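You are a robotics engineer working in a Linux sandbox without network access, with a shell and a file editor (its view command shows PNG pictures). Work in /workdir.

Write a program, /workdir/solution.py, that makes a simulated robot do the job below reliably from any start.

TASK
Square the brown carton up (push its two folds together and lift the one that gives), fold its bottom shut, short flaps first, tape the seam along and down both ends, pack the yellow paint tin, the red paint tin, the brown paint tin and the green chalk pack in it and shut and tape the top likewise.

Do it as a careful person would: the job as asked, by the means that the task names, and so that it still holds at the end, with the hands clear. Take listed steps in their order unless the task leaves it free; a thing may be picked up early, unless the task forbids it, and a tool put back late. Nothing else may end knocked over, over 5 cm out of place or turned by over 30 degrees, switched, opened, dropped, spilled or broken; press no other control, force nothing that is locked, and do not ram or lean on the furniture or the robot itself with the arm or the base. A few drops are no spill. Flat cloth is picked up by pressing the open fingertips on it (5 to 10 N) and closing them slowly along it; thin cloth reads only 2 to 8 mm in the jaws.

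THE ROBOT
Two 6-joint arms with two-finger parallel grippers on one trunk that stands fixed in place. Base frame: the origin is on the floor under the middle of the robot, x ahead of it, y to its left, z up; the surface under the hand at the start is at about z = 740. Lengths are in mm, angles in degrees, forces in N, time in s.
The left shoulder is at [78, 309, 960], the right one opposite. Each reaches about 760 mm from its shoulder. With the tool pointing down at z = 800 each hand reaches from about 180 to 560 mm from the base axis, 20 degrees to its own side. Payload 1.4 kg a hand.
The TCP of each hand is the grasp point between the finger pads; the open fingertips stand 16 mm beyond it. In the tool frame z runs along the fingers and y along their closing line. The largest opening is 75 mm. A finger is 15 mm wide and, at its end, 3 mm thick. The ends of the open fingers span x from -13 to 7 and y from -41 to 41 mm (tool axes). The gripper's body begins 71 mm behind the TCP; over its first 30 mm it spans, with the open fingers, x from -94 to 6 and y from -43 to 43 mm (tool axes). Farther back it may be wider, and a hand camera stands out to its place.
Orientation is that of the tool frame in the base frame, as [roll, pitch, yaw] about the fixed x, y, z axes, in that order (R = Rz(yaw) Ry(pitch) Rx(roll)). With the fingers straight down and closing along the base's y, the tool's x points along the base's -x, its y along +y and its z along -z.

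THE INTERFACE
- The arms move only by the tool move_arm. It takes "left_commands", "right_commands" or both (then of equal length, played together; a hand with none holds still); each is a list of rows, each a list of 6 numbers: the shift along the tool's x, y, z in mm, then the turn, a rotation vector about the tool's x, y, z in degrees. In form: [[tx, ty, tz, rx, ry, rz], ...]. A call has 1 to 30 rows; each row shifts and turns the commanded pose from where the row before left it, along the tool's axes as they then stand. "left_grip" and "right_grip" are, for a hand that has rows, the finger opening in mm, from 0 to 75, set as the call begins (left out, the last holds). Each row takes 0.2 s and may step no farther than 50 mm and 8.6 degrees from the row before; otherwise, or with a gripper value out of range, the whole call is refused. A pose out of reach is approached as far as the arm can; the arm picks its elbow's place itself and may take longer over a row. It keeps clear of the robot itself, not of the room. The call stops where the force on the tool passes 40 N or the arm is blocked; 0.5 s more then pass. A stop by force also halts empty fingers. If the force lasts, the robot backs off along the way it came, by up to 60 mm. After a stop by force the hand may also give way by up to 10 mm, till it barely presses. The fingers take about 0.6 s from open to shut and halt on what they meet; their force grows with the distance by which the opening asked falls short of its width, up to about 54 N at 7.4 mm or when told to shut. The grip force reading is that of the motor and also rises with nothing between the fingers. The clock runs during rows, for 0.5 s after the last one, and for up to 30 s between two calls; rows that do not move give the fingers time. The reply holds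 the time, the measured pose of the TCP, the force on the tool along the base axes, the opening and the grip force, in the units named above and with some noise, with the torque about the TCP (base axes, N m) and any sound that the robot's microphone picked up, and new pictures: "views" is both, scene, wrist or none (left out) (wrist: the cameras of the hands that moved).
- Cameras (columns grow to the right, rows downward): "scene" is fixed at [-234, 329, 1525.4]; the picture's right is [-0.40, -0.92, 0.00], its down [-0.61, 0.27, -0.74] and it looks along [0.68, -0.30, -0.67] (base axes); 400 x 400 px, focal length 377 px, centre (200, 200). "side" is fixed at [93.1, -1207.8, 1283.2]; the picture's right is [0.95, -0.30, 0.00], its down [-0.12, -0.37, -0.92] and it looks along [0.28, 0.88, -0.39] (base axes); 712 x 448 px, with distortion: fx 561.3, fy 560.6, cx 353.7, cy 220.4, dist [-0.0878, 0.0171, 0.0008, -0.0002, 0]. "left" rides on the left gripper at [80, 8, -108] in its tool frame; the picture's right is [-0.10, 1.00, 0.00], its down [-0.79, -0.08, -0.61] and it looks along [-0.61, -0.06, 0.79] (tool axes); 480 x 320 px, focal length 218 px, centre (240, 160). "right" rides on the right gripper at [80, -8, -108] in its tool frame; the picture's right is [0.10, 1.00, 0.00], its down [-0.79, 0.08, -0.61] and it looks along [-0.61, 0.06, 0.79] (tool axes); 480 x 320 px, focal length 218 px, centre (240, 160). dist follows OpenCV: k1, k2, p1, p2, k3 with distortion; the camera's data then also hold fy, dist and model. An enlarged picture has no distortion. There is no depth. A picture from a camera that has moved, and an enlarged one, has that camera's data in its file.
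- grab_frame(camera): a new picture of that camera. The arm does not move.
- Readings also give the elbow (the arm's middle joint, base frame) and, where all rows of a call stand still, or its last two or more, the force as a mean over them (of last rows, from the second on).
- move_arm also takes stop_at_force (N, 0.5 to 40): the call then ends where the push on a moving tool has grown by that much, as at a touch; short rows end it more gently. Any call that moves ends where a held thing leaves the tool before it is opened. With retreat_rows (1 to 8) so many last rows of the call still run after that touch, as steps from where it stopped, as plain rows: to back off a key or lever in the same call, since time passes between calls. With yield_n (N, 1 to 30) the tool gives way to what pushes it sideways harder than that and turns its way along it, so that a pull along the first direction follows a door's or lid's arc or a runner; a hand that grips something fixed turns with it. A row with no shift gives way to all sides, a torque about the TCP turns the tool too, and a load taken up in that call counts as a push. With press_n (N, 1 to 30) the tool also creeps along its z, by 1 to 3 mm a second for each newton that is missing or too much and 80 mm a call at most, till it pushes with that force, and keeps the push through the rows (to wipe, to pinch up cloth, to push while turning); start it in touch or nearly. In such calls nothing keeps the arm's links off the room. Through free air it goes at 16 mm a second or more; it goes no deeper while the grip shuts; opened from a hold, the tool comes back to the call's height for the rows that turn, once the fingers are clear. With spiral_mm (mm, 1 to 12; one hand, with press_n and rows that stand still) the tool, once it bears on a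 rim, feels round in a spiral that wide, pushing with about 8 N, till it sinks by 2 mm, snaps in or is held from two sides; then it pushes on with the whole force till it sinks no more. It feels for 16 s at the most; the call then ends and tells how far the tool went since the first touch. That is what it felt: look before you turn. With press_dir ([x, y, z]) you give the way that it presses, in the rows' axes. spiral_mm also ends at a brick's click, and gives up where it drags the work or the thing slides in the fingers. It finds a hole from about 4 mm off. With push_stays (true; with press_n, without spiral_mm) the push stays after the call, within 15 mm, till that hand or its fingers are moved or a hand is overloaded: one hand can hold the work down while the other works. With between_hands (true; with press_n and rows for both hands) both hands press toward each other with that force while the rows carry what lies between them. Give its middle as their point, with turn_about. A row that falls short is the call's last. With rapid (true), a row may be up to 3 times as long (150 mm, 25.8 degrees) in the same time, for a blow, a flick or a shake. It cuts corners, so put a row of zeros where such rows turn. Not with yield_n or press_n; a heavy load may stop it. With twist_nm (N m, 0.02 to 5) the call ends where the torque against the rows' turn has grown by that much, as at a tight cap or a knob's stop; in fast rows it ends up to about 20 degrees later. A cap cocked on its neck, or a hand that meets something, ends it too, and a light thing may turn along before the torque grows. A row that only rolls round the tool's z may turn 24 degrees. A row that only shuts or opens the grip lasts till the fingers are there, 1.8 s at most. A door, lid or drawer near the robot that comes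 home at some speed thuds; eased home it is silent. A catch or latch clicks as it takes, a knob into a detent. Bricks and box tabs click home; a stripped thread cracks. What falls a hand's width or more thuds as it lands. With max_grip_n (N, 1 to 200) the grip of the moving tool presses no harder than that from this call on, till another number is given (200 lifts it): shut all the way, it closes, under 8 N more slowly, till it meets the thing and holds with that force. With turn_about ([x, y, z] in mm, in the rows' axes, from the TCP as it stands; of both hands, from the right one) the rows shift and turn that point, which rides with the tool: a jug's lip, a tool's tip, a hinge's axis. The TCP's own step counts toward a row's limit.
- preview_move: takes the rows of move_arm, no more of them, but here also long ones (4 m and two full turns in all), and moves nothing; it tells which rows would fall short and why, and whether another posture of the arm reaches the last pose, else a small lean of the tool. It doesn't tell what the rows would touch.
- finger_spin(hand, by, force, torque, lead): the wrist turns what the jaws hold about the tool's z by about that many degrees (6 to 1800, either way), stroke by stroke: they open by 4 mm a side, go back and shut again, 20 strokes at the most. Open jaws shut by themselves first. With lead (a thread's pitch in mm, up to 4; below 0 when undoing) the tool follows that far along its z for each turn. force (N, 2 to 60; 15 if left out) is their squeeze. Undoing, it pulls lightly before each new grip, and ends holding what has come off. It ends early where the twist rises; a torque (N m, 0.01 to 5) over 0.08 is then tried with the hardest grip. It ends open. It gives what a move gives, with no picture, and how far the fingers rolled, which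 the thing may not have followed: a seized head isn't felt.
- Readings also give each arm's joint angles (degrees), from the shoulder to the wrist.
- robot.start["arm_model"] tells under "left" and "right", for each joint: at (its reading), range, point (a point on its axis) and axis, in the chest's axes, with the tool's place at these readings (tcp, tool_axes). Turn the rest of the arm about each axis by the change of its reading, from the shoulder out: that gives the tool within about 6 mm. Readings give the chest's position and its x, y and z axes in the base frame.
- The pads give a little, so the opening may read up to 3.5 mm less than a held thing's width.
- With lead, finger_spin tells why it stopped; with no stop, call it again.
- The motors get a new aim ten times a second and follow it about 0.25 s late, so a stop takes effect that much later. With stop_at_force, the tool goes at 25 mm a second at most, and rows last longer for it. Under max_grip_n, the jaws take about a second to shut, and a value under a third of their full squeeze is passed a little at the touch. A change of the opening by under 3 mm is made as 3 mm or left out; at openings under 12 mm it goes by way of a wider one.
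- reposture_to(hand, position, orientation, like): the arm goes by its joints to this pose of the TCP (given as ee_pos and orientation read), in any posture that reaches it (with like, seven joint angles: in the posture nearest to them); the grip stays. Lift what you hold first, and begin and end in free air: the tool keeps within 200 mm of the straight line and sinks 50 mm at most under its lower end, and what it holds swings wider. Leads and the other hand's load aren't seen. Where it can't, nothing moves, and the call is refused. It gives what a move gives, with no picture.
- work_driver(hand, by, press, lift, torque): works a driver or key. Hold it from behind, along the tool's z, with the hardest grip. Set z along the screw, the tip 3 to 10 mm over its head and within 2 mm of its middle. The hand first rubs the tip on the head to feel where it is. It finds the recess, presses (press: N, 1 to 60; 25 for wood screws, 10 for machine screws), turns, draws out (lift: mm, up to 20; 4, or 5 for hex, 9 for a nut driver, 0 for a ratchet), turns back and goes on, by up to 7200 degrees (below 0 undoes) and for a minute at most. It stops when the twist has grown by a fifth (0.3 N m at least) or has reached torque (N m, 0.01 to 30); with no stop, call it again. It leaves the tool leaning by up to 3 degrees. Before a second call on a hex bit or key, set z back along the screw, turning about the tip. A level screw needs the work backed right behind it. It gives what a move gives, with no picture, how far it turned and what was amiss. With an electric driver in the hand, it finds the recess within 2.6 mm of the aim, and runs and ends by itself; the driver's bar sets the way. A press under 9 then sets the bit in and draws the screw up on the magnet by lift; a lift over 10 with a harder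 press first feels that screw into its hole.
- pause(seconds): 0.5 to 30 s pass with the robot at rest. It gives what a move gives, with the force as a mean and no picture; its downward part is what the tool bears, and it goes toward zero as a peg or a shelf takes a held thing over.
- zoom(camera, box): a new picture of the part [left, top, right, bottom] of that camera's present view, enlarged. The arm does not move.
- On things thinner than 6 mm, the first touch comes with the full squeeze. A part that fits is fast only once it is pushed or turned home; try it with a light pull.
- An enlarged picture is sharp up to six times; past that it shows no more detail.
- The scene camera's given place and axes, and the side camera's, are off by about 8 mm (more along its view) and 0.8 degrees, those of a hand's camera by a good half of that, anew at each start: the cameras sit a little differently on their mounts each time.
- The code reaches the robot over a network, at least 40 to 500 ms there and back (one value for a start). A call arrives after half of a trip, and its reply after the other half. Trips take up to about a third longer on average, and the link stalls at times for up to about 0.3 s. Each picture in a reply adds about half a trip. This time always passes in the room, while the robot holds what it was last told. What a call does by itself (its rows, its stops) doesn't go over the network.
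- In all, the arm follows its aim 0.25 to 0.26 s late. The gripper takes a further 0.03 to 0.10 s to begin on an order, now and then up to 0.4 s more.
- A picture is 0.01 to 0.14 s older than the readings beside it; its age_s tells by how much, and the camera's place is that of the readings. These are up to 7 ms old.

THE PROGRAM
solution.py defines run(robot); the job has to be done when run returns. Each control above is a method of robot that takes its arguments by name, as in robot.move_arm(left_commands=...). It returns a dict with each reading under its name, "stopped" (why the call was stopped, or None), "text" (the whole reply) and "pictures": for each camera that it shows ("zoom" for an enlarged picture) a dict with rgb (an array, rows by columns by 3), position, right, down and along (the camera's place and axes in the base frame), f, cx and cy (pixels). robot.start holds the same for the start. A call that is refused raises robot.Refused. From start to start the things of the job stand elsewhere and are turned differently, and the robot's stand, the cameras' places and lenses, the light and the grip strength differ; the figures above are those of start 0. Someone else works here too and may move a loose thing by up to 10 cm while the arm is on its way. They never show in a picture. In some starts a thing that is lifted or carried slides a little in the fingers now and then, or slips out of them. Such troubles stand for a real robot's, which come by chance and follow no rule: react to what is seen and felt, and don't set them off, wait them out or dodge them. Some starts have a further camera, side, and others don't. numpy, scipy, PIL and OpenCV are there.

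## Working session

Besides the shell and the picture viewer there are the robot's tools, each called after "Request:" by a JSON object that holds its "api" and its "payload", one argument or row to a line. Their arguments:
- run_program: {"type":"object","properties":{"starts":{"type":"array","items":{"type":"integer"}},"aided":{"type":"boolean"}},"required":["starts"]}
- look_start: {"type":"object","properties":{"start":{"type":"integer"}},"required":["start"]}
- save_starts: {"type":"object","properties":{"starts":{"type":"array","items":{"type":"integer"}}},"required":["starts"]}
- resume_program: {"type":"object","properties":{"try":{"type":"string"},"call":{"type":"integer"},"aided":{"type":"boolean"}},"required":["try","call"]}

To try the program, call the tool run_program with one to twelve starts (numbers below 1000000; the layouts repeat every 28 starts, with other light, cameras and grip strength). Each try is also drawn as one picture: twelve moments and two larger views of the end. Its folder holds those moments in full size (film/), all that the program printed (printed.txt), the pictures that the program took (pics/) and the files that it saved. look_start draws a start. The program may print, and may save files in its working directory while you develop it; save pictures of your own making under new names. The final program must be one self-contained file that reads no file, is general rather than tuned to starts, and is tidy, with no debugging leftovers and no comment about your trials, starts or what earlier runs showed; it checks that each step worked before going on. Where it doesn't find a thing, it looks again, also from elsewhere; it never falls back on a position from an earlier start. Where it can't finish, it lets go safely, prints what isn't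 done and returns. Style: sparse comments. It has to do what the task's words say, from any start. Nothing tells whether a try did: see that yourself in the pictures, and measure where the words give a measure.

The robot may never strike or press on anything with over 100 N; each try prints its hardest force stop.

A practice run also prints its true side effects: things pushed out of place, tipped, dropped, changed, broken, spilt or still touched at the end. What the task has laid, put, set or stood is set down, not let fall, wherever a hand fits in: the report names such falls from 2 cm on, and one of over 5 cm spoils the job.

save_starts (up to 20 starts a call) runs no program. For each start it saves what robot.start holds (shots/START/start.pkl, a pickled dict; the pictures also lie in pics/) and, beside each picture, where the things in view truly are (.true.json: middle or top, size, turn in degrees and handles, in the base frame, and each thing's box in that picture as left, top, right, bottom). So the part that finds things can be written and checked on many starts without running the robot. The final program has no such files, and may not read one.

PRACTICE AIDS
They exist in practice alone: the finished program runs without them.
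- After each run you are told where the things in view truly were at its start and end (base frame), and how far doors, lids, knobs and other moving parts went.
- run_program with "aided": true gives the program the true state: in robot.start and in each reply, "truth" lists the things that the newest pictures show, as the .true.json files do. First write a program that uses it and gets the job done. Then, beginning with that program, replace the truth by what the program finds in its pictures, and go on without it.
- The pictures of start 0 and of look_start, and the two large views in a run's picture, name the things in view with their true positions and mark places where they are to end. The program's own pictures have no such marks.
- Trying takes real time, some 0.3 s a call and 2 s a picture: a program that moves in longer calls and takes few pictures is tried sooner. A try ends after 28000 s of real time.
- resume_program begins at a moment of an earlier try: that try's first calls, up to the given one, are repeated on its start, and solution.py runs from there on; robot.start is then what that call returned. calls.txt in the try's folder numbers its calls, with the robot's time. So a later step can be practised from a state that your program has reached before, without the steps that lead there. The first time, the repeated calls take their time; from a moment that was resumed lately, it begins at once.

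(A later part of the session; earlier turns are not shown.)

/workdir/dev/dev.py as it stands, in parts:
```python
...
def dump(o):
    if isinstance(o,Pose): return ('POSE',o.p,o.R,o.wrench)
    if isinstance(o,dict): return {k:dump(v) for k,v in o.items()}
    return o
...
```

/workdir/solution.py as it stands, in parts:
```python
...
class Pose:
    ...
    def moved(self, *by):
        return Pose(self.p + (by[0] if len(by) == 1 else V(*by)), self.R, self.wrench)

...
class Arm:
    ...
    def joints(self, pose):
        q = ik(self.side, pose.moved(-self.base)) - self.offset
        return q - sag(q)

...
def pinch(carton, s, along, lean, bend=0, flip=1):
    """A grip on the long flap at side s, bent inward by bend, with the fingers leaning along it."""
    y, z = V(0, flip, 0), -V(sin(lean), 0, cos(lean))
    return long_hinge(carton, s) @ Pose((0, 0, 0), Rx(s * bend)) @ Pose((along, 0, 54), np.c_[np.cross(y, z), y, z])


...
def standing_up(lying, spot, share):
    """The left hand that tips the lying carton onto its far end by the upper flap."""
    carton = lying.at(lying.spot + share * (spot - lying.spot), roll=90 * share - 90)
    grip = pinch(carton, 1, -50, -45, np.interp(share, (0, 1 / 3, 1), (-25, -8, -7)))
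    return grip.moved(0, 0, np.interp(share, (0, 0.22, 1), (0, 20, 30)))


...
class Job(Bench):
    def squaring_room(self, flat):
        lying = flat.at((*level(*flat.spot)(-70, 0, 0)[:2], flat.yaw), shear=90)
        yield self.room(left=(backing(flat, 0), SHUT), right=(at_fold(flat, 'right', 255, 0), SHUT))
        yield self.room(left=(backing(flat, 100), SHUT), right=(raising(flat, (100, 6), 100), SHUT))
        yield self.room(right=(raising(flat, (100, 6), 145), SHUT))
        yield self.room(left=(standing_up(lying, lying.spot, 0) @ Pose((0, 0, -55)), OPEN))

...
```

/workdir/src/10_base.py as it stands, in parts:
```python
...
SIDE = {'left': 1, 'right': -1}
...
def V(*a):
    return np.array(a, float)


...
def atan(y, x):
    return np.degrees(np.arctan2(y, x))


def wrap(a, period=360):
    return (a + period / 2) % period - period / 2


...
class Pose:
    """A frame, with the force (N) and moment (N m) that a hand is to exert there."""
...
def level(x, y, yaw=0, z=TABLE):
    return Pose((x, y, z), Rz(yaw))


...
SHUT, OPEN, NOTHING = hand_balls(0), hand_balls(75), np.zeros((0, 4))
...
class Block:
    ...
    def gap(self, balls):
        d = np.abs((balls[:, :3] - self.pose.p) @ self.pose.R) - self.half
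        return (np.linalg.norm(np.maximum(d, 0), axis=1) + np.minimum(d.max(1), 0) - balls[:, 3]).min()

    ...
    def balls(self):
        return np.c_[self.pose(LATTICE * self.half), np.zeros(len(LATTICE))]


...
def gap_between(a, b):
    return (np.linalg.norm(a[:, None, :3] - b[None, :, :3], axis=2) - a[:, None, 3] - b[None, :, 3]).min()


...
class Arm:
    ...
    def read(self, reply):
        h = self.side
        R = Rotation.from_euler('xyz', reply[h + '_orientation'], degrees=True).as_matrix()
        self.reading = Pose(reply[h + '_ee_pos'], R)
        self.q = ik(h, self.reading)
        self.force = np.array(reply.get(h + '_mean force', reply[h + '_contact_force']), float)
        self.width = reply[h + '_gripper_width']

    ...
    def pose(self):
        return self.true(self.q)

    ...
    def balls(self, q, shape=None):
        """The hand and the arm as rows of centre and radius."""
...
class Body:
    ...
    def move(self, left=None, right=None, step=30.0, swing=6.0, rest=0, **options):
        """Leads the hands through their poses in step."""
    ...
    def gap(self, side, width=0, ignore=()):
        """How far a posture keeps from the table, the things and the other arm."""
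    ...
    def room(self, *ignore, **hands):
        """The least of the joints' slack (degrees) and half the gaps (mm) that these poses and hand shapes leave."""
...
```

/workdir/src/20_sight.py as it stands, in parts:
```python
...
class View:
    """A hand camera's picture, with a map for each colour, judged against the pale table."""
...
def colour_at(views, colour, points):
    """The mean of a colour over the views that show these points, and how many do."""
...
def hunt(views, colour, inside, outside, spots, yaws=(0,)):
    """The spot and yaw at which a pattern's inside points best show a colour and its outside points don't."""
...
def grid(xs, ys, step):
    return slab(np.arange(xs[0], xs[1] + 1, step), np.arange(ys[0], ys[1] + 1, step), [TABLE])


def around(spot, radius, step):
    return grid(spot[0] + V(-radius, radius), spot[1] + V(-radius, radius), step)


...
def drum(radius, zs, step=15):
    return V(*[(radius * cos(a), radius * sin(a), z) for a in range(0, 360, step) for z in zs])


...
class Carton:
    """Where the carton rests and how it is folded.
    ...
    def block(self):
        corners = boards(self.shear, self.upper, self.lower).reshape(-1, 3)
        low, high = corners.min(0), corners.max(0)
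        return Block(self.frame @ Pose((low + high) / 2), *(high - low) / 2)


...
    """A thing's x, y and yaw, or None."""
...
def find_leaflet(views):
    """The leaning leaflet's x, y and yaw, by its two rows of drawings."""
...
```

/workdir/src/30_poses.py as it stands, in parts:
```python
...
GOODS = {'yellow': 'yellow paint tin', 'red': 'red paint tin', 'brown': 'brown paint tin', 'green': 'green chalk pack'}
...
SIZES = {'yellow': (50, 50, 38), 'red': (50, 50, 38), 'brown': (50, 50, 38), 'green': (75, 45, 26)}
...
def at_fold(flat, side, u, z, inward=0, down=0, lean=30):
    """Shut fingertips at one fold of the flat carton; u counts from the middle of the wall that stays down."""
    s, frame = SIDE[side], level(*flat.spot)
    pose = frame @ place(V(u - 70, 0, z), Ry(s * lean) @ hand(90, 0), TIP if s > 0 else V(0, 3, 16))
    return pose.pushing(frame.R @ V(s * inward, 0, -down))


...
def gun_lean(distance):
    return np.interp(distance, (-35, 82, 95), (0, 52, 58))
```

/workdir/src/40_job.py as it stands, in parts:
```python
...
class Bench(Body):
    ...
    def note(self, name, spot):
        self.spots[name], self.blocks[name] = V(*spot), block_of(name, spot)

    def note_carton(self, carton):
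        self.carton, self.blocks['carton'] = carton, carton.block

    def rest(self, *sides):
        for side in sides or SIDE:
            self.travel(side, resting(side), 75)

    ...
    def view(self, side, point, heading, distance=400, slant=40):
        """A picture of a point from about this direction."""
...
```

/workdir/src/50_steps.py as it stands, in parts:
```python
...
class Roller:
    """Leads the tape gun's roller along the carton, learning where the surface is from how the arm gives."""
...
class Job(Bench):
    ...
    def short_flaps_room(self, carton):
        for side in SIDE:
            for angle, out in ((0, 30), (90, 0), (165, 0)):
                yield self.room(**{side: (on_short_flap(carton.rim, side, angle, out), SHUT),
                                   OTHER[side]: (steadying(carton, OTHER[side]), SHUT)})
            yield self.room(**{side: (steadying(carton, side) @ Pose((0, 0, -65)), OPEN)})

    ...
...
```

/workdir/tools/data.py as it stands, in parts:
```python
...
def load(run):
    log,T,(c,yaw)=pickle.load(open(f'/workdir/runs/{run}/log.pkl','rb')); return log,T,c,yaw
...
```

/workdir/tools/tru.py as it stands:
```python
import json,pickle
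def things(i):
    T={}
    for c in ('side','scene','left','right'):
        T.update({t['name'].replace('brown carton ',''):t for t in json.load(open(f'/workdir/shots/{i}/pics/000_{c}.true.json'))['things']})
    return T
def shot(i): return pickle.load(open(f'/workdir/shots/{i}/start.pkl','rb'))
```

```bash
        self.move(**{side: pose}, step=15)
        self.report('pinch', side, self.grip(side, 0))  #DEV

    def let_flap_go(self, side, opening, retreat):
        self.grip(side, opening)
        self.move(**{side: self.arms[side].aim @ Pose((0, 0, -retreat))})

    def stand_up(self):
        for _ in range(3):
            lying = replace(self.carton, upper=STRAIGHT, lower=STRAIGHT)
            spot, _ = self.station(self.short_flaps_room, (425, 0, -90), roll=0)
            grip = pinch(lying, 1, -50, -45, -28)
            self.travel('left', grip.moved(0, 0, -22) @ Pose((0, 0, -55)), 70)
            self.move(left=grip.moved(0, 0, -22), step=12)
            self.move(left=[grip.moved(0, 0, -12)] * 3, left_grip=0)
            self.report('pinch', self.left.width)  #DEV
            standing = lying.at(spot, roll=0)
            self.move(left=[standing_up(lying, spot, share) for share in np.linspace(0, 1, 19)[1:]])
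            self.move(left=[pinch(standing, 1, -50, -45, bend) for bend in (-7, 0)], step=8, swing=3)
            self.let_flap_go('left', 40, 60)
            self.note_carton(standing)
            if self.look(standing, lying).roll == 0:
                return
        raise Trouble('the carton does not stand up')

    def fold_short_flaps(self):
        for side in ('right', 'left'):
            carton = self.bring(self.short_flaps_room, (425, 0, -90))
            self.pinch_flap(OTHER[side], steadying(carton, OTHER[side]), 65, 60)
            self.crease_short_flap(carton, side)
            self.let_flap_go(OTHER[side], 40, 70)
            upper = list(carton.upper)
            upper[2 + SIDE[side]] = 77
            self.rest()
            self.look(replace(carton, upper=tuple(upper)))

    def crease_short_flap(self, carton, side):
        """Bends a short flap deep into the carton, so that it stays about level, while the other hand holds on."""
        s, arm, holder = -SIDE[side], self.arms[side], self.arms[OTHER[side]]
        held, first, rim = holder.aim, holder.pose.p, carton.rim
        self.travel(side, on_short_flap(rim, side, 0, 30), 0)
        self.settle(side)
        angles, force = [0, 0, 0], 2.5
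        for _ in range(20):
            aim = min(angles[-1] + 20, 168)
            normal = rim.R @ V(s * cos(aim), 0, sin(aim))
            self.move(**{side: on_short_flap(rim, side, aim, 0, force),
                         holder.side: held.pushing(force * normal * (1, 1, 0), np.zeros(3))}, step=12)
            rim = carton.rim.moved((holder.pose.p - first) * (1, 1, 0))
            lag = arm.pose(PAD) - arm.aim(PAD)
            point = rim.inverse()(arm.pose(PAD) - normal * (3.5 + 10 * abs(normal @ arm.aim.R[:, 0])))
            angles.append(wrap(atan(100 - s * point[0], point[2] + 3.5) - 90) + 90)
            force = np.clip(force + 0.2 * lag @ normal, 0, 12)
            if angles[-1] > 164 or angles[-1] > 150 and force > 6 and angles[-1] - angles[-2] < 3 \
                    or force > 11 and angles[-1] - angles[-3] < 3:
                break
        self.report('short', side, V(*angles[3:]), force)  #DEV
        way = [on_short_flap(rim, side, a) for a in (150, 135, 120, 100, 85) if a < angles[-1] or a == 85]
        self.move(**{side: way + [way[-1].moved(0, 0, 90)], holder.side: held}, step=15)

    def long_flaps_room(self, carton):
        for s in (1, -1):
            keeper = on_both_short_flaps(carton, s, -4), OPEN
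            yield self.room(left=(bending(carton, s, 0) @ Pose((0, 0, -50)), SHUT), right=(on_both_short_flaps(carton, s, 90), OPEN))
            yield self.room(left=(bending(carton, s, 40), SHUT), right=keeper)
            yield self.room(left=(bending(carton, s, 82), SHUT))

    def fold_long_flaps(self):
        for s in (1, -1):
            carton = self.bring(self.long_flaps_room, (480, -120, -85))
            self.crease_long_flap(carton, s)
            upper = list(carton.upper)
            upper[1 + s] = 40
            self.rest()
            self.look(replace(carton, upper=tuple(upper)))

    def crease_long_flap(self, carton, s):
        """Rolls a long flap down over the short ones, which the right hand keeps down till it covers them."""
        covered = 44 if s > 0 else 32
        self.travel('right', on_both_short_flaps(carton, s, 85), 75)
        self.move(right=on_both_short_flaps(carton, s, 60), step=15)
        self.settle('right')
        self.move(right=[on_both_short_flaps(carton, s, 20), on_both_short_flaps(carton, s, -4, 4)], step=6)
        self.pinch_flap('left', pinch(carton, s, -86, -83), 50, 45)
        self.move(left=[bending(carton, s, a) for a in np.linspace(0, covered, 7)[1:]], step=10, swing=4)
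        self.move(right=[on_both_short_flaps(carton, s, z) for z in (20, 90)], step=15)
        self.move(left=[bending(carton, s, a) for a in np.linspace(covered, 82, 7)[1:]], step=10, swing=4)
        self.move(left=[bending(carton, s, a) for a in (70, 60, 50)] + [pinch(carton, s, -86, -83, 42)], step=10, swing=4)
        self.let_flap_go('left', 20, 50)

    def taping_room(self, carton):
        gun = np.vstack([hand_balls(20), balls_of('gun', TAPING)])
        first, second = (on_both_long_flaps(carton, 3), hand_balls(45)), (beside_seam(carton, 4), SHUT)
        for distance, left in ((-TAPE_END, first), (-110, first), (-35, first), (82, second), (125, second), (TAPE_END, second)):
            point, normal, _ = track(distance)
            out = 25 * (abs(distance) == TAPE_END)
            yield self.room('gun', left=left, right=(rolling(carton.rim, point + out * normal, gun_lean(distance)), gun))
        yield self.room('gun', left=second, right=(rolling(carton.rim, point + out * normal, 28), gun))
        yield self.room(left=(on_both_long_flaps(carton, 80), OPEN))

    def tape(self):
        carton = self.bring(self.taping_room, (460, -60, -28))
        self.pick('right', 'gun', lambda: TAPING)
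        self.run_tape(carton)
        self.rest('left')
        self.put('right', self.gun_rest)
        self.rest('right')
        self.look()

    def run_tape(self, carton):
        roller = Roller(self, carton.rim)
        self.travel('right', roller.pose(-TAPE_END, 0, 0, 29))
        self.settle('right')
        self.travel('left', on_both_long_flaps(carton, 80), 75)
        self.settle('left')
        for z, force, opening in ((42, 3, 75), (25, 9, 60), (12, 11, 45), (3, 12, 45)):
            self.move(left=on_both_long_flaps(carton, z, force), left_grip=opening, step=5)
        self.move(right=roller.pose(-TAPE_END, 0, 0, 4), step=5)
        self.settle('right')
        roller.roll(-TAPE_END, 7)
        roller.pull = 0.8
        for distance in (10, 20, 30, 38):
            roller.roll(distance - TAPE_END, 7)
        roller.round_edge(-130, -120, -110, -100, -88)
        for distance in (-88, -76, -63, -50, -35):
            roller.roll(distance, 7)
        away = on_both_long_flaps(carton, 20)
        self.move(left=[on_both_long_flaps(carton, 4), away, away.moved(carton.rim.R @ V(-100, 60, 50))])
        self.note_carton(replace(carton, upper=CLOSED))
        self.travel('left', Pose((330, 330, 1000), hand(-30, 30)), 0)
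        for distance in (-20, -5, 10, 25, 40, 55, 70, 82):
            roller.roll(distance, 7)
        self.travel('left', beside_seam(carton, 35))
        self.settle('left')
        self.move(left=[beside_seam(carton, 8), beside_seam(carton, 4, 15)], step=8)
        roller.roll(90, 7)
        roller.round_edge(95, 105, 115, 125, 137)
        roller.shift[2] = 0
        for distance in (137, 146, 155, 164, TAPE_END):
            roller.roll(distance, 7, left=beside_seam(carton, 4, 15, 3))
        for lean in range(52, 27, -6):
            roller.roll(TAPE_END, 5, lean)
            if 'snap' in str(self.reply.get('heard')):
                break
        roller.pull = 0
        self.move(beside_seam(carton, 4, 15), roller.pose(TAPE_END, lean, 0, 20), step=5)
        self.move([beside_seam(carton, 4), beside_seam(carton, 35)], roller.pose(TAPE_END, lean, 0, 25).moved(0, 0, 70), step=10)

    def tipping(self, carton, spot):
        """The hold and the frames that tip the carton away from the robot by a quarter turn."""
        way = between(carton, carton.at(spot, roll=carton.roll + 90), 7)
        hold = (54, 118, (-28, -12)) if carton.roll == 0 else (54, 30, (-22, -28))
        return hold, way, [carton.frame] + [c.frame.moved(0, 0, 15) for c in way] + [way[-1].frame]

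    def turning_room(self, carton):
        for roll in range(int(carton.roll), 91, 90):
            hold, way, frames = self.tipping(replace(carton, roll=roll), carton.spot)
            for carton_, frame, out in zip(way[::3], frames[::4], (25, 0, 25)):
                yield self.footing(carton_) + 3
                for side in SIDE:
                    pose = astride(frame, side, *hold, out=out)
                    yield self.room(**{side: (pose, SHUT)})

    def turn_over(self):
        self.bring(self.turning_room, (415, 0, -90))
        for _ in range(5):
            carton = self.carton
            if carton.roll == 180:
                return self.note_carton(replace(carton, roll=0, upper=STRAIGHT, lower=CLOSED, shear=180 - carton.shear))
            hold, way, frames = self.tipping(carton, self.station(self.turning_room, (415, 0, -90))[0])
            self.carry(frames, dict.fromkeys(SIDE, hold), 103.5, 10)
            self.note_carton(way[-1])
            self.rest()
            self.look(way[-1], carton)
        raise Trouble('the carton does not turn over')

    def packing_room(self, carton):
        for name in GOODS:
            for inset, z in ((16, 225), (0, 150), (0, 35)):
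                yield self.room(left=(in_slot(carton, name, inset, z), OPEN))

    def pack(self, name):
        def choose():
            grip, margin = self.packing_grip(name, self.spots[name])
            return grip if margin > 2 else None

        carton = self.bring(self.packing_room, (400, 10, -42))
        if not self.pick('left', name, choose):
            self.park(name)
            self.pick('left', name, choose)
        floor = SIZES[name][2] + 5
        self.travel('left', in_slot(carton, name, 16, 225))
        self.move(left=[in_slot(carton, name, *at) for at in ((16, 185), (0, 150), (0, floor + 50))], step=15)
        self.settle('left')
        self.move(left=[in_slot(carton, name, 0, floor + z) for z in (16, 0)], step=6)
        self.report('packed', name, self.left.pose.p - self.left.aim.p, self.left.width)  #DEV
        self.empty('left')
        self.grip('left', self.left.width + 10)
        self.move(left=[in_slot(carton, name, *at) for at in ((0, 140), (11, 205))], step=20)
        del self.spots[name]
        self.rest('left')
        self.look()

    def return_gun(self):
        self.shift_gun(self.gun_home)
        self.rest()

    def steps(self):
        return [('make room', self.prepare), ('square the carton up', self.square), ('stand it on its top', self.stand_up),
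                ("fold the bottom's short flaps", self.fold_short_flaps), ("fold the bottom's long flaps", self.fold_long_flaps),
                ('tape the bottom', self.tape), ('turn the carton over', self.turn_over),
                *[(f'pack the {GOODS[name]}', partial(self.pack, name)) for name in GOODS],
                ("fold the top's short flaps", self.fold_short_flaps), ("fold the top's long flaps", self.fold_long_flaps),
                ('tape the top', self.tape), ('put the tape gun back', self.return_gun)]
E
sed -i 's/from functools import lru_cache/from functools import lru_cache, partial/' src/10_base.py
python3 - <<'E'
p='/workdir/src/20_sight.py'; s=open(p).read()
a=s.index("def find_thing"); b=s.index("def find_leaflet")
s=s[:a]+'''def find_thing(views, name, spots, yaw=None):
    """A thing's x, y and yaw, or None."""
    colour, yaws = name, range(-180, 180, 10) if yaw is None else yaw + V(0, -10, 10)
    if name == 'gun':
        colour, parts = 'red', [drum(37, (54, 55)), slab((-190, -64), (-34.5, -14), (15, 43))]
        inside = np.vstack([drum(22, [55], 90), slab((-175, -145, -115, -85), [-23], [35])])
        outside = np.vstack([drum(55, [55], 90), slab((-165, -105), (-60, 14), [35])])
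    elif name == 'green':
        yaws, parts = yaws[::2] if yaw is None else yaws, [slab((-37.5, 37.5), (-22.5, 22.5), (0, 26))]
        inside, outside = slab((-30, 0, 30), (-15, 15), [22]), np.vstack([slab((-25, 25), (-38, 38), [22]), drum(55, [22], 180)])
    else:
        yaws, parts = [0], [drum(25, (0, 38))]
        inside, outside = np.vstack([drum(16, [37], 60), [0, 0, 37]]), drum(40, [37], 45)
    score, x = hunt(views, colour, inside, outside, spots, yaws)
    find_thing.score, find_thing.seen = score, 0  #DEV
    if score < 0.35:
        return None
    spread = (8, 8, 10 if len(yaws) > 1 else 0.001)
    x, seen = fit(views, lambda x: [level(*x)(part) for part in parts], colour, x, spread, (8, 5, 4, 3, 2.5))
    find_thing.seen = seen  #DEV
    return x if seen > 0.35 else None


'''+s[b:]
open(p,'w').write(s)
E
cat > dev/harness.py <<'E'


import pickle, sys, types, time, traceback, os
np.set_printoptions(precision=1, suppress=True, linewidth=220)
def _register():
    m = sys.modules.get(__name__) or sys.modules.setdefault(__name__, types.ModuleType(__name__))
    for k in ('Pose', 'Block', 'Arm', 'Carton', 'View'): setattr(m, k, globals()[k])
class _Un(pickle.Unpickler):
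    def find_class(s, mod, name): return globals()[name] if name in ('Pose', 'Block', 'Arm', 'Carton', 'View') else super().find_class(mod, name)
class Counter:
    def __init__(s, robot, n=0): s._r = robot; s.n = n; s.start = robot.start; s.Refused = robot.Refused; s.truth = {}; s.fresh = set()
    def __getattr__(s, k):
        f = getattr(s._r, k)
        def g(**kw):
            r = f(**kw); s.n += 1; s.last = r
            for t in r.get('truth', []): n = t['name'].replace('brown carton ', ''); s.truth[n] = t; s.fresh.add(n)
            return r
        return g
def fmt(x):
    if isinstance(x, Carton): return f'[{x.x:.0f} {x.y:.0f} {x.yaw:.1f} r{x.roll:.0f} s{x.shear:.0f} U' + ','.join('%.0f' % a for a in x.upper) + ' L' + ','.join('%.0f' % a for a in x.lower) + ']'
    if isinstance(x, (float, np.floating)): return '%.2f' % x
    if isinstance(x, dict): return ' '.join(f'{k}{fmt(v)}' for k, v in x.items())
    if isinstance(x, (list, tuple)): return '(' + ' '.join(map(fmt, x)) + ')'
    return str(x)
class Dev(Job):
    gauge = Pose((0, 0, 0))
    def say(s, *a):
        with open('log.txt', 'a') as f: print(s.robot.n, *map(fmt, a), file=f)
    def snap(s, side):
        pic = s.robot.grab_frame(camera=side)['pictures'][side]; v = View(pic, s.arms[side]); v.n = s.robot.n; v.raw = pic['rgb']; return v
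    def true_carton(s):
        T, F = s.robot.truth, s.robot.fresh; g = lambda n: s.gauge(T[n]['centre']); o = []
        if {'back wall', 'brown carton'} <= F: o.append((g('back wall') + g('brown carton')) / 2)
        elif {'left wall', 'right wall'} <= F: o.append((g('left wall') + g('right wall')) / 2)
        if 'brown carton' in F: o += ['y%.1f' % (wrap(T['brown carton']['yaw'] + atan(s.gauge.R[1, 0], s.gauge.R[0, 0]) + 70, 180) - 70), 't%s' % T['brown carton'].get('tilt')]
        for n in ('right wall', 'left wall'):
            if n in F: o.append('s%.0f' % T[n]['now']); break
        return o + [''.join(w[0] for w in n.replace('back', 'k').split()[:2]) + '=%.0f' % T[n]['now'] for n in sorted(F) if 'flap' in n and 2.5 < abs(T[n]['now']) and abs(T[n]['now'] - 90) > 1.5]
    def report(s, what, *a, views=None, **k):
        T = s.robot.truth; extra = []
        if what == 'calibrate' and 'back wall' in T:
            w = T['back wall']; yaw = atan(w['axis'][1], w['axis'][0]) + 90; yaw = a[0][2] + wrap(yaw - a[0][2], 180)
            true = level(*w['centre'][:2], atan(w['axis'][1], w['axis'][0]) + 90) @ Pose((-70, 0, 0))
            s.gauge = level(*a[0]) @ level(*true.p[:2], yaw).inverse(); extra = ['true', true.p[:2], yaw]
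        if what == 'calibrate': extra += [arm.offset for arm in s.arms.values()]
        if what == 'survey':
            for n, x in a[0].items():
                t = T.get(GOODS.get(n, {'gun': 'red tape gun', 'leaflet': 'carton leaflet'}.get(n)))
                if t: extra += [n, (x[:2] - s.gauge(V(*t['centre']) + (n == 'gun') * Rz(t['yaw']) @ V(36, 8.5, 0))[:2])]
            extra += ['table', s.table[:, 0].min(0), s.table[:, 0].max(0)]
        if what == 'close':
            t = T.get(GOODS.get(a[0], 'red tape gun')); extra = [find_thing.score, find_thing.seen]
            if t: extra += ['true', s.gauge(V(*t['centre']) + (a[0] == 'gun') * Rz(t['yaw']) @ V(36, 8.5, 0)), t['yaw'], t.get('tilt')]
        if what == 'look': extra = ['| true'] + s.true_carton()
        if views is not None:
            _register(); s.robot.fresh = set()
            pickle.dump((what, a, k, [(v.arm.side, v.q, cv2.imencode('.png', v.raw)[1], v.f, v.centre) for v in views], s.arms, s.gauge, T), open('v_%04d_%s.pkl' % (s.robot.n, what), 'wb'))
        s.say(what, *a, *extra)
    def send(s, commands, rest=0, **o):
        try: super().send(commands, rest, **o)
        finally:
            for h in commands:
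                w = s.arms[h].__dict__.pop('worst', (99,))
                if w[0] < -0.5: s.say('  LIMIT', h, V(*w))
            g = gap_between(*[a.balls(a.q) for a in s.arms.values()])
            if g < 8: s.say('  NEAR', round(g))
            heard = s.reply.get('heard')
            if heard and 'rip' != str(heard): s.say('  heard', heard)
def run(robot):
    _register(); first = 0
    if RESUME:
        first = RESUME[1]; n, state = _Un(open(f'/workdir/runs/{RESUME[0]}/state_{first}.pkl', 'rb')).load()
        job = Dev.__new__(Dev); job.__dict__.update(state); job.robot = Counter(robot, n)
    else: job = Dev(Counter(robot))
    import builtins; globals()['print'] = lambda *a, **k: builtins.print(*a, **k) if k else job.say(*a)
    t0 = time.time()
    for i, (name, step) in enumerate(job.steps()):
        if i < first: continue
        pickle.dump((job.robot.n, {k: v for k, v in job.__dict__.items() if k not in ('robot', 'reply')}), open(f'state_{i}.pkl', 'wb'))
        job.say('==', i, name, 't%.0f real %.0f cpu %.0f' % (getattr(job, 'reply', robot.start)['time_s'], time.time() - t0, time.process_time()))
        if i >= LAST: break
        try: job.do(name, step) if hasattr(job, 'do') else step()
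        except Exception as e:
            job.say('FAILED', traceback.format_exc()[-900:]); builtins.print('FAILED', i, name, job.robot.n, repr(e)); return
    builtins.print('done', job.robot.n)
E
cat > tools/b.sh <<'E'
#!/bin/bash
# b.sh LAST [run stage] [extra.py] : development build
cd /workdir; R=None; [ -n "$2" ] && R="('$2',$3)"
{ cat src/10_base.py src/20_sight.py src/30_poses.py src/40_job.py src/50_steps.py; echo; echo "LAST=${1:-99}; RESUME=$R"; cat dev/harness.py $4; } > solution.py; python3 -m py_compile solution.py
[ -n "$2" ] && grep "== $3 " runs/$2/log.txt; true
E
tools/b.sh 3; python3 -m pyflakes solution.py 2>&1 | head
```

```text
python3.13: No module named pyflakes
```

```bash
cd /workdir; cat > tools/lay.py <<'E'
import sys,pickle; sys.path.insert(0,'/workdir/tools')
from tru import *
for f in ('10_base','20_sight'): exec(open(f'/workdir/src/{f}.py').read())
np.set_printoptions(precision=0,suppress=True,linewidth=200)
class Fixed:
    q=0
    def __init__(s,p): s.mount=Pose(p['position'],np.c_[p['right'],p['down'],p['along']])
    def true(s,q): return Pose((0,0,0))
L={}
for i in range(28):
    S=shot(i); T=things(i); k=T['back wall']; yaw=atan(k['axis'][1],k['axis'][0])+90; flat=V(*level(*k['centre'][:2],yaw)(-70,0,0)[:2],wrap(yaw))
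    v=[View(S['pictures'][c],Fixed(S['pictures'][c])) for c in ('scene','left','right')]
    lf=find_leaflet(v[:1]); sc=find_leaflet.score
    if lf is None: lf=find_leaflet(v); sc=-find_leaflet.score
    if 'carton leaflet' in T: lf=V(*T['carton leaflet']['centre'][:2],T['carton leaflet']['yaw'])
    pts=grid((100,500),(flat[1]-150,flat[1]+350),5).reshape(81,-1,3); pale=colour_at(v[:1],'pale',pts)[0]; edge=100+5*np.argmax((pale>0.6).mean(1)>0.25)
    g=None
    sp=around(hunt(v[:1],'red',drum(25,[55],60),drum(58,[55],45),grid((300,750),(-750,-330),10))[1],10,10); g=find_thing(v[:1],'gun',sp)
    if g is None or abs(g[2])>45: g=V(*sp.mean(0)[:2],5)
    L[i]=dict(flat=flat,leaflet=lf,edge=edge,gun=g,**{n.split()[0]:V(*t['centre'][:2],t['yaw']*('chalk' in n)) for n,t in T.items() if 'tin' in n.split() or 'chalk' in n})
    print(i,'leaf',lf,round(sc,2),'edge',edge,'gun',g)
pickle.dump(L,open('/workdir/scratch/layouts.pkl','wb'))
E
python3 tools/lay.py
```

```text
0 leaf [ 683. -233.  -74.] 0.9 edge 260 gun [ 505. -612.  -13.]
1 leaf [ 774. -143.  -76.] 0.99 edge 230 gun [ 400. -540.    5.]
2 leaf [ 822. -207.  -88.] 0.94 edge 240 gun [ 535. -417.   23.]
3 leaf [869. -47. -76.] 0.92 edge 395 gun [ 700. -470.    5.]
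4 leaf [ 748. -249.  -92.] 0.97 edge 100 gun [ 440. -540.    5.]
5 leaf [812. -99. -92.] 0.99 edge 220 gun [ 450. -410.    5.]
6 leaf [ 785. -143.  -92.] 0.99 edge 230 gun [ 490. -430.    5.]
7 leaf [ 689. -228.  -82.] 0.91 edge 240 gun [ 490. -518.    3.]
8 leaf [ 763. -116. -100.] 0.98 edge 240 gun [ 514. -451.   -8.]
9 leaf [ 710. -281.  -92.] 0.98 edge 105 gun [ 452. -521.   32.]
10 leaf [ 881. -185.  -90.] 0.97 edge 100 gun [ 574. -477.   10.]
11 leaf [ 780. -169.  -82.] 0.96 edge 240 gun [ 526. -505.   17.]
12 leaf [800. -90. -86.] 0.98 edge 100 gun [ 485. -521.   -6.]
13 leaf [ 747. -244.  -92.] 0.97 edge 190 gun [ 440. -540.    5.]
14 leaf [ 870. -212. -100.] 0.99 edge 105 gun [ 538. -480.    8.]
15 leaf [875. -63. -98.] 0.99 edge 320 gun [ 598. -475.    3.]
16 leaf [ 885. -249.  -94.] 0.98 edge 255 gun [ 460. -580.    5.]
17 leaf [ 733. -201.  -96.] 0.83 edge 175 gun [ 422. -515.   25.]
18 leaf [ 747. -191.  -88.] 0.97 edge 100 gun [ 436. -488.   11.]
19 leaf [843. -58. -88.] 0.98 edge 330 gun [ 659. -409.   -7.]
20 leaf [ 784. -186.  -96.] 1.0 edge 215 gun [ 450. -490.    5.]
21 leaf [881. -95. -90.] 0.99 edge 335 gun [ 620. -430.    5.]
22 leaf [ 790. -132.  -82.] 0.76 edge 250 gun [ 492. -514.   -9.]
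23 leaf [ 844. -298.  -90.] 0.99 edge 140 gun [ 580. -450.    5.]
24 leaf [ 833. -340.  -84.] 0.99 edge 290 gun [ 556. -600.  -15.]
25 leaf [742. -73. -90.] 0.62 edge 235 gun [ 476. -400.   20.]
26 leaf [736. -58. -82.] 0.92 edge 235 gun [ 530. -450.    5.]
27 leaf [823. -99. -92.] 0.91 edge 285 gun [ 560. -489.   32.]
```

```bash
cd /workdir; cat > tools/mock.py <<'E'
import sys,pickle,time,traceback; sys.path.insert(0,'/workdir/tools')
from tru import shot
exec(compile(''.join(open(f'/workdir/src/{f}.py').read() for f in ('10_base','20_sight','30_poses','40_job','50_steps')),'all.py','exec'))
np.set_printoptions(precision=0,suppress=True,linewidth=200)
L=pickle.load(open('/workdir/scratch/layouts.pkl','rb'))
EDGE=[170,230,240,385,230,220,230,200,240,220,320,240,220,190,310,320,330,175,200,330,215,335,250,300,290,235,235,285]
SHOW=sys.argv[1].split(',')
class R:
    n=0; start=shot(0)
class M(Job):
    def report(s,w,*a,**k):
        if w in SHOW or SHOW==['all'] and w not in('roll','pinch','packed','short','hinge'): print('  ',w,*[round(float(x),1) if isinstance(x,(float,np.floating)) else x for x in a])
    def send(s,commands,rest=0,**o):
        s.robot.n+=1
        for h in commands:
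            a=s.arms[h]; a.q=a.q_aim; a.width=o.get(h+'_grip',a.width); w=a.__dict__.pop('worst',(99,))
            if w[0]<-0.5: print('   LIMIT',s.now,h,V(*w))
            if a.width==0 and s.want: a.width=s.want
            own=a.balls(a.q)
            for n,b in s.blocks.items():
                if n not in('carton',s.target) and b.gap(own)<0: print('   HIT',s.now,h,n,round(b.gap(own)))
        g=gap_between(*[a.balls(a.q) for a in s.arms.values()])
        if g<0: print('   NEAR',s.now,round(g))
    want=0; target=None
    def lift(s,side,name,grip):
        s.want=20 if name=='gun' else SIZES[name][1]; r=super().lift(side,name,grip); s.want=0; return r
    def pick(s,side,name,choose): s.target=name; return super().pick(side,name,choose)
    def put(s,side,spot): s.report('put',s.grips[side][0],spot); super().put(side,spot)
    def rake(s,name): s.report('rake',name); super().rake(name)
    def snap(s,side): return None
    def survey(s,count):
        if s.carton: return
        l=s.l; s.blocks.pop('unseen'); s.note_carton(Carton(*l['flat'])); e=s.edge
        s.table=np.float32([[e,-800],[e,430],[e+700,430],[e+700,-800]])[:,None]
        for n in ('leaflet','gun',*GOODS): s.note(n,l[n])
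    def locate(s,name,views=()): pass
    def still_there(s,side,name): return True
    def look(s,*g):
        g=(g or [s.carton])[0]
        for side,k in SIDE.items():
            if not s.view(side,g.block.pose.p,-45*k): print('   NO VIEW',side,g)
            s.rest(side)
        s.note_carton(g); return g
    def crease_short_flap(s,*a): pass
Roller.roll=lambda s,d,f,lean=None,left=None:(s.bench.move(left,s.pose(d,gun_lean(d) if lean is None else lean,f)),0)[1]
for i in map(int,sys.argv[3:]):
    j=M(R()); j.l=L[i]; j.edge=EDGE[i]; t=time.time(); print('start',i)
    for k,(name,step) in enumerate(j.steps()[:int(sys.argv[2])]):
        j.now=k
        try: step()
        except Trouble as e: print('   TROUBLE',k,e); break
    print('  calls',j.robot.n,'cpu',round(time.time()-t))
E
python3 tools/mock.py all 99 6 2>&1 | tail -70
```

```text
start 6
   put yellow [420. 380.  14.]
   put red [280. 380. -13.]
   station squaring_room [355 -70 -66] -8.0 -141.3
   slide [array([ 420., -130.,  -90.]), array([ 398., -110.,  -82.]), array([377., -90., -74.]), array([355., -70., -66.])] [32.  5.  0.  0.] 10.0
   station squaring_room [355 -70 -66] -8.0 -8.0
   gun rest [ 406. -479.   56.] 10.0
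   put gun [ 406. -479.   56.]
   station squaring_room [355 -70 -66] -8.0 -8.0
   LIMIT 1 left [ -8.  45.  75.  55.  96. 106.  75.]
   NEAR 1 -46
   LIMIT 1 left [ -5.  44.  70.  64.  93. 107.  75.]
   NEAR 1 -2
   NEAR 1 -51
   station short_flaps_room [425   0 -90] 10.0 -2.4
   HIT 2 left stand -27
   HIT 2 left stand -38
   HIT 2 left stand -6
   TROUBLE 2 out of reach
  calls 68 cpu 6
```

```bash
cd /workdir; sed -i 's/Ry(s \* lean) @ hand(90, 0)/Ry(-s * lean) @ hand(90, 0)/' src/30_poses.py; python3 tools/mock.py all 99 6 2>&1 | tail -70
```

```text
start 6
   put yellow [420. 380.  14.]
   put red [280. 380. -13.]
   station squaring_room [ 445 -100  -78] 10.0 -2.5
   slide [array([ 420., -130.,  -90.]), array([ 428., -120.,  -86.]), array([ 437., -110.,  -82.]), array([ 445., -100.,  -78.])] [26.  5.  0.  0.] 10.0
   station squaring_room [ 445 -100  -78] 10.0 10
   gun rest [ 406. -479.   56.] 10.0
   put gun [ 406. -479.   56.]
   station squaring_room [ 445 -100  -78] 10.0 10
   LIMIT 1 right [-11.  -1.  56.  32.  99.  61. -15.]
   station short_flaps_room [425   0 -90] 10.0 7.4
   TROUBLE 2 out of reach
  calls 68 cpu 1
```

```bash
cd /workdir; cat > scratch/t1.py <<'E'
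import sys; sys.argv=['','none','0']
exec(open('/workdir/tools/mock.py').read())
j=M(R()); j.l=L[6]; j.edge=230; j.survey(1)
for sp in ((430,-70,-90),(420,-130,-90),(445,-100,-78)):
    print(sp,V(*j.squaring_room(Carton(*sp))))
ly=Carton(420,-60,-90,shear=90)
for sh in np.linspace(0,1,7): p=standing_up(ly,V(425,0,-90),sh); print(p.p,np.round(p.R[:,2],2)*100,j.left.joints(p))
p=pinch(ly,1,-50,-45,-28).moved(0,0,-22)@Pose((0,0,-55)); print(p.p,j.left.joints(p))
E
python3 scratch/t1.py; grep -n "" runs/036_start6/printed.txt | head -20; cat runs/036_start6/solution.py | tail -24
```

```text
(430, -70, -90) [ 8. -4. 40.  0.]
(420, -130, -90) [-3. 13. 49. 10.]
(445, -100, -78) [11. -3. 33. 12.]
[321. -10. 908.] [ 64. -71. -30.] [ 61.  11. 155. -59. 102. -68.]
[345.   0. 968.] [ 60. -71. -37.] [ 54.  -6. 146. -29.  94. -65.]
[ 371.   10. 1006.] [ 56. -71. -44.] [ 46.  -9. 133.  -9.  85. -63.]
[ 405.   20. 1031.] [ 43. -71. -56.] [ 37.  -2. 113.  15.  72. -60.]
[ 440.   30. 1037.] [ 27. -71. -65.] [ 30.  11.  90.  37.  61. -59.]
[ 473.   40. 1025.] [ 10. -71. -70.] [ 24.  28.  64.  59.  53. -60.]
[503.  50. 996.] [ -9. -71. -70.] [ 20.  60.   7. 100.  46. -63.]
[287.  29. 907.] [ 62.  -0. 165. -56. 103. -65.]
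1:  39 l p [289.8  49.8 904. ] err [-2.5  0.4 -2.9] rot [ 0.4  0.4 -0.3] F [1.4 1.9 5.1] w 69.8
2:  40 l p [325.9  12.6 885.8] err [ 0.1  2.7 -2.7] rot [0.3 0.1 0.5] F [-2.5  1.8  2. ] w 69.8
3:  T 41 brown[423, -36, 742]y-91t0 th=85
4:  43 l p [332.5   6.2 916.1] err [ 6.7 -3.7 17.6] rot [-2.  -2.9 -0.1] F [-0.7  0.8 -1.3] w 2.5
5:  T 44 brown[414, -35, 748]y-91t5 kb=-19 red t[454, -456, 769]y10t0 th=82
6:  46 l p [367.3 -16.4 995.6] err [ -1.3   5.4 -10.8] rot [1.4 0.9 0.4] F [-4.2  4.6 -3.3] w 2.5
7:  T 48 brown[376, -48, 813]y-82t31 insid[376, -52, 897]y-82t kb=-7 th=83
8:[-10.8  10.2 -12.8] [-1.2  2.1  1.9]
9:  49 l p [ 427.9  -31.  1028.3] err [-1.2  3.9 -8.9] rot [1.  0.9 0.3] F [-6.8  4.8 -4.8] w 2.5
10:  T 51 brown[355, -87, 865]y-73t61 insid[395, -79, 939]y-73t kb=-7 th=83
11:[-9.7  7.8 -8.7] [-0.7  1.2  2.6]
12:  52 l p [479.8 -25.  989.9] err [-0.   6.6 -5.7] rot [1.2 0.4 0.4] F [-3.2  2.  -1.8] w 2.5
13:  T 54 brown[357, -120, 881]y-65t88 insid[422, -93, 928]y-65t kb=-8 th=83
14:[-4.5 12.  -8.5] [2.  0.3 2.8]
15:  55 l p [474.3 -38.5 968.1] err [ 0.4 -4.1  2.1] rot [-1.1 -0.3 -0. ] F [ 5.  -2.6  0.7] w 2.5
16:  T 57 brown[356, -120, 862]y-65t89 insid[420, -91, 908]y-65t th=77
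17:[-4.5  4.5  2. ] [1.3 0.3 0.3]
18:  59 l p [ 458.4    5.1 1006.2] err [ 2.5  1.  -2.2] rot [-0.1 -0.1  0.5] F [ 6.5 -5.1  2.4] w 39.4
19:  T 61 brown[355, -120, 861]y-65t90 insid[420, -90, 906]y-65t kb=-4 th=77
20:[-5.   5.5 -0.5] [-0.   0.1 -0. ]
        d=P-pic['position']; z=d@pic['along']; u=V(pic['cx']+pic['f']*(d@pic['right'])/z,pic['cy']+pic['f']*(d@pic['down'])/z)
        H,W=pic['rgb'].shape[:2]; hy=half*pic['f']/z; hx=hy*W/H
        return s.robot.zoom(camera=cam,box=[int(max(0,u[0]-hx)),int(max(0,u[1]-hy)),int(min(W,u[0]+hx)),int(min(H,u[1]+hy))])
def grasp(along,beta,bend,depth=54):
    n,t=V(0,0,1),V(1,0,0); d=V(0,-1,0)*cos(bend)+n*sin(bend); y=n*cos(bend)+V(0,1,0)*sin(bend)
    z=-(d*cos(beta)+t*sin(beta))
    return Pose(n*71.7+V(0,-50.5,0)+d*depth+t*along,np.c_[np.cross(y,z),y,z])
def run(robot):
    b=Dev(robot,('025_start6',35))
    B=b.carton(); B=Pose(B.p+B.R@V(0,0,0),Rz(atan(B.R[1,0],B.R[0,0]))); b.blocks['box']=Block(B,104,122,74)
    G=lambda bend: grasp(-50,-45,bend)
    g=B@G(28); g=g.moved(0,0,-22)
    b.travel('left',g@Pose((0,0,-55)),70,say=1)
    b.move(left=g,step=12,say=1,tr=1); b.zoom('scene',g.p,200)
    b.move(left=[g.moved(0,0,10)]*3,left_grip=0,say=1,tr=1); b.zoom('scene',g.p,200)
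    def at(ph):
        z=740+73.5*cos(ph)+121.5*sin(ph)+np.interp(ph,[0,20,90],[0,20,30])
        return Pose((np.interp(ph,[0,90],[B.p[0],430]),np.interp(ph,[0,90],[B.p[1],-110]),z),Rz(np.interp(ph,[0,90],[-91,-65]))@Rx(-ph)),np.interp(ph,[0,30,90],[25,8,7])
    for p0,p1 in ((0,30),(30,60),(60,90)):
        W=[at(p) for p in np.linspace(p0,p1,7)[1:]]
        b.move([w@G(m) for w,m in W],say=1); c=b.carton(True); w=W[-1][0]; print(c.p-w.p,rotvec(w.R.T@c.R))
    w=w.moved(0,0,-30)
    b.move([w@G(7),w@G(0)],step=8,swing=3,say=1); c=b.carton(True); print(c.p-w.p,rotvec(w.R.T@c.R))
    b.move(left=[w@G(0)]*2,left_grip=40); b.move(left=w@G(0)@Pose((0,0,-60)),say=1);  c=b.carton(True); print(c.p-w.p,rotvec(w.R.T@c.R))
```

```bash
cd /workdir; cat > scratch/t1.py <<'E'
import sys; sys.argv=['','none','0']
exec(open('/workdir/tools/mock.py').read())
j=M(R()); j.l=L[6]; j.edge=230; j.survey(1)
for n in GOODS: del j.blocks[n]
ly=Carton(420,-60,-90,shear=90)
for yaw in (-90,-78,-66):
  print('yaw',yaw,'T1/short; y=',list(range(-120,61,30)))
  for x in range(360,481,20):
    print(x,*['%4.0f/%-4.0f'%(min(j.room(left=(standing_up(ly,V(x,y,yaw),s),SHUT)) for s in (0.8,1)),min(j.short_flaps_room(Carton(x,y,yaw,0,90)))) for y in range(-120,61,30)])
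print('square: y=',list(range(-190,-9,30)))
for yaw in (-90,-78):
  for x in range(360,501,35): print(x,*['%14s'%str(np.int32(list(j.squaring_room(Carton(x,y,yaw))))) for y in range(-190,-9,30)])
E
python3 scratch/t1.py
```

```text
yaw -90 T1/short; y= [-120, -90, -60, -30, 0, 30, 60]
360    4/8      13/15     20/22     22/29     20/30     17/29     14/22  
380  -25/9      -0/15      9/22     14/27     16/29     13/27     10/22  
400  -50/-0    -32/15    -10/21      0/24      6/27      8/24      5/21  
420  -76/-27   -59/6     -44/17    -32/21    -23/24     -9/21     -5/17  
440 -103/-49   -86/-11   -71/10    -60/18    -51/21    -45/18    -41/10  
460 -132/-71  -114/-41  -100/-5    -88/11    -79/17    -73/11    -69/-5  
480 -161/-95  -144/-65  -130/-37  -118/-4   -109/10   -103/-4    -99/-37 
yaw -78 T1/short; y= [-120, -90, -60, -30, 0, 30, 60]
360   30/-5     35/1      40/7      38/13     36/19     33/24     29/24  
380   22/-5     28/1      33/6      35/12     33/18     30/22     27/21  
400   12/-6     19/-0     25/5      29/11     30/16     27/20     24/18  
420   -2/-8      8/-2     15/4      20/9      23/14     24/18     20/14  
440  -35/-37   -10/-3      2/2       8/7      12/11     15/14     16/1   
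460  -60/-59   -44/-29   -30/-1    -12/4      -4/8       0/3       2/-28 
480  -87/-82   -71/-52   -57/-24   -47/1     -39/1     -33/-27   -31/-53 
yaw -66 T1/short; y= [-120, -90, -60, -30, 0, 30, 60]
360   45/-16    50/-11    51/-7     50/-2     48/2      45/7      42/11  
380   39/-17    44/-13    49/-9     48/-4     46/0      43/4      40/8   
400   33/-19    38/-15    43/-11    46/-7     44/-3     42/1      38/5   
420   25/-21    31/-17    36/-13    39/-10    42/-6     39/-2     36/1   
440   16/-29    23/-21    28/-17    32/-13    35/-10    37/-13    34/-28 
460    5/-51    13/-40    19/-38    24/-38    27/-41    29/-47    30/-55 
480  -24/-74    -1/-68     8/-66    13/-67    17/-70    19/-75    20/-84 
square: y= [-190, -160, -130, -100, -70, -40, -10]
360 [-14  34  46  -5]  [-6 37 46 -5]  [-2 40 46 -5]  [ 9 41 46 -5]  [23 40 46 -5]  [38 40 46 -7]  [42 40 46 -6]
395 [-14  31  50   6]  [-5 34 51  6]  [-2 36 52  6]  [ 8 38 53  1]  [22 40 51 -2]  [37 40 46 -6]  [52 40 40 -7]
430 [-14  27  44  15]  [-5 29 46 15]  [-2 32 47 10]  [ 6 33 44  5]  [21 35 39  0]  [35 36 33 -3]  [50 36 26 -5]
465 [-13  21  38  25]  [-6 24 36 19]  [-2 26 33 14]  [ 5 27 29  9]  [19 28 24  4]  [34 26 17  1]  [44 21  7 -1]
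500 [-13  13  22  30]  [-7 15 19 24]  [-2 14 15 19]  [ 4 12 10 14]  [18  9  1 10] [ 27   4 -15   7] [ 28  -3 -41   5]
360 [-14  14  45  -5]  [-5 14 45 -5]  [ 0 14 45 -5]  [13 14 45 -6]  [18 14 45 -6]  [18 14 45 -6]  [18 14 45 -6]
395 [-14  22  42  -5]  [-5 24 44 -5]  [ 0 27 45 -5]  [12 28 45 -5]  [27 30 45 -5]  [35 31 41 -6]  [35 31 35 -5]
430 [-13  17  36   7]  [-4 19 38  7]  [ 0 21 38  7]  [11 22 39  7]  [25 23 34  7]  [30 24 27  2]  [31 22 19 -2]
465 [-42   9  30  19] [-27  11  30  18]  [-6 13 28 18]  [ 1 14 23 16]  [ 6 12 17 10]      [9 7 8 4]  [10  0 -5  0]
500 [-96 -13  15  31] [-81 -13  12  31] [-68 -18   7  25] [-58 -27   0  19] [-50 -35 -20  13] [-45 -45 -40   8] [-42 -57 -61   3]
```

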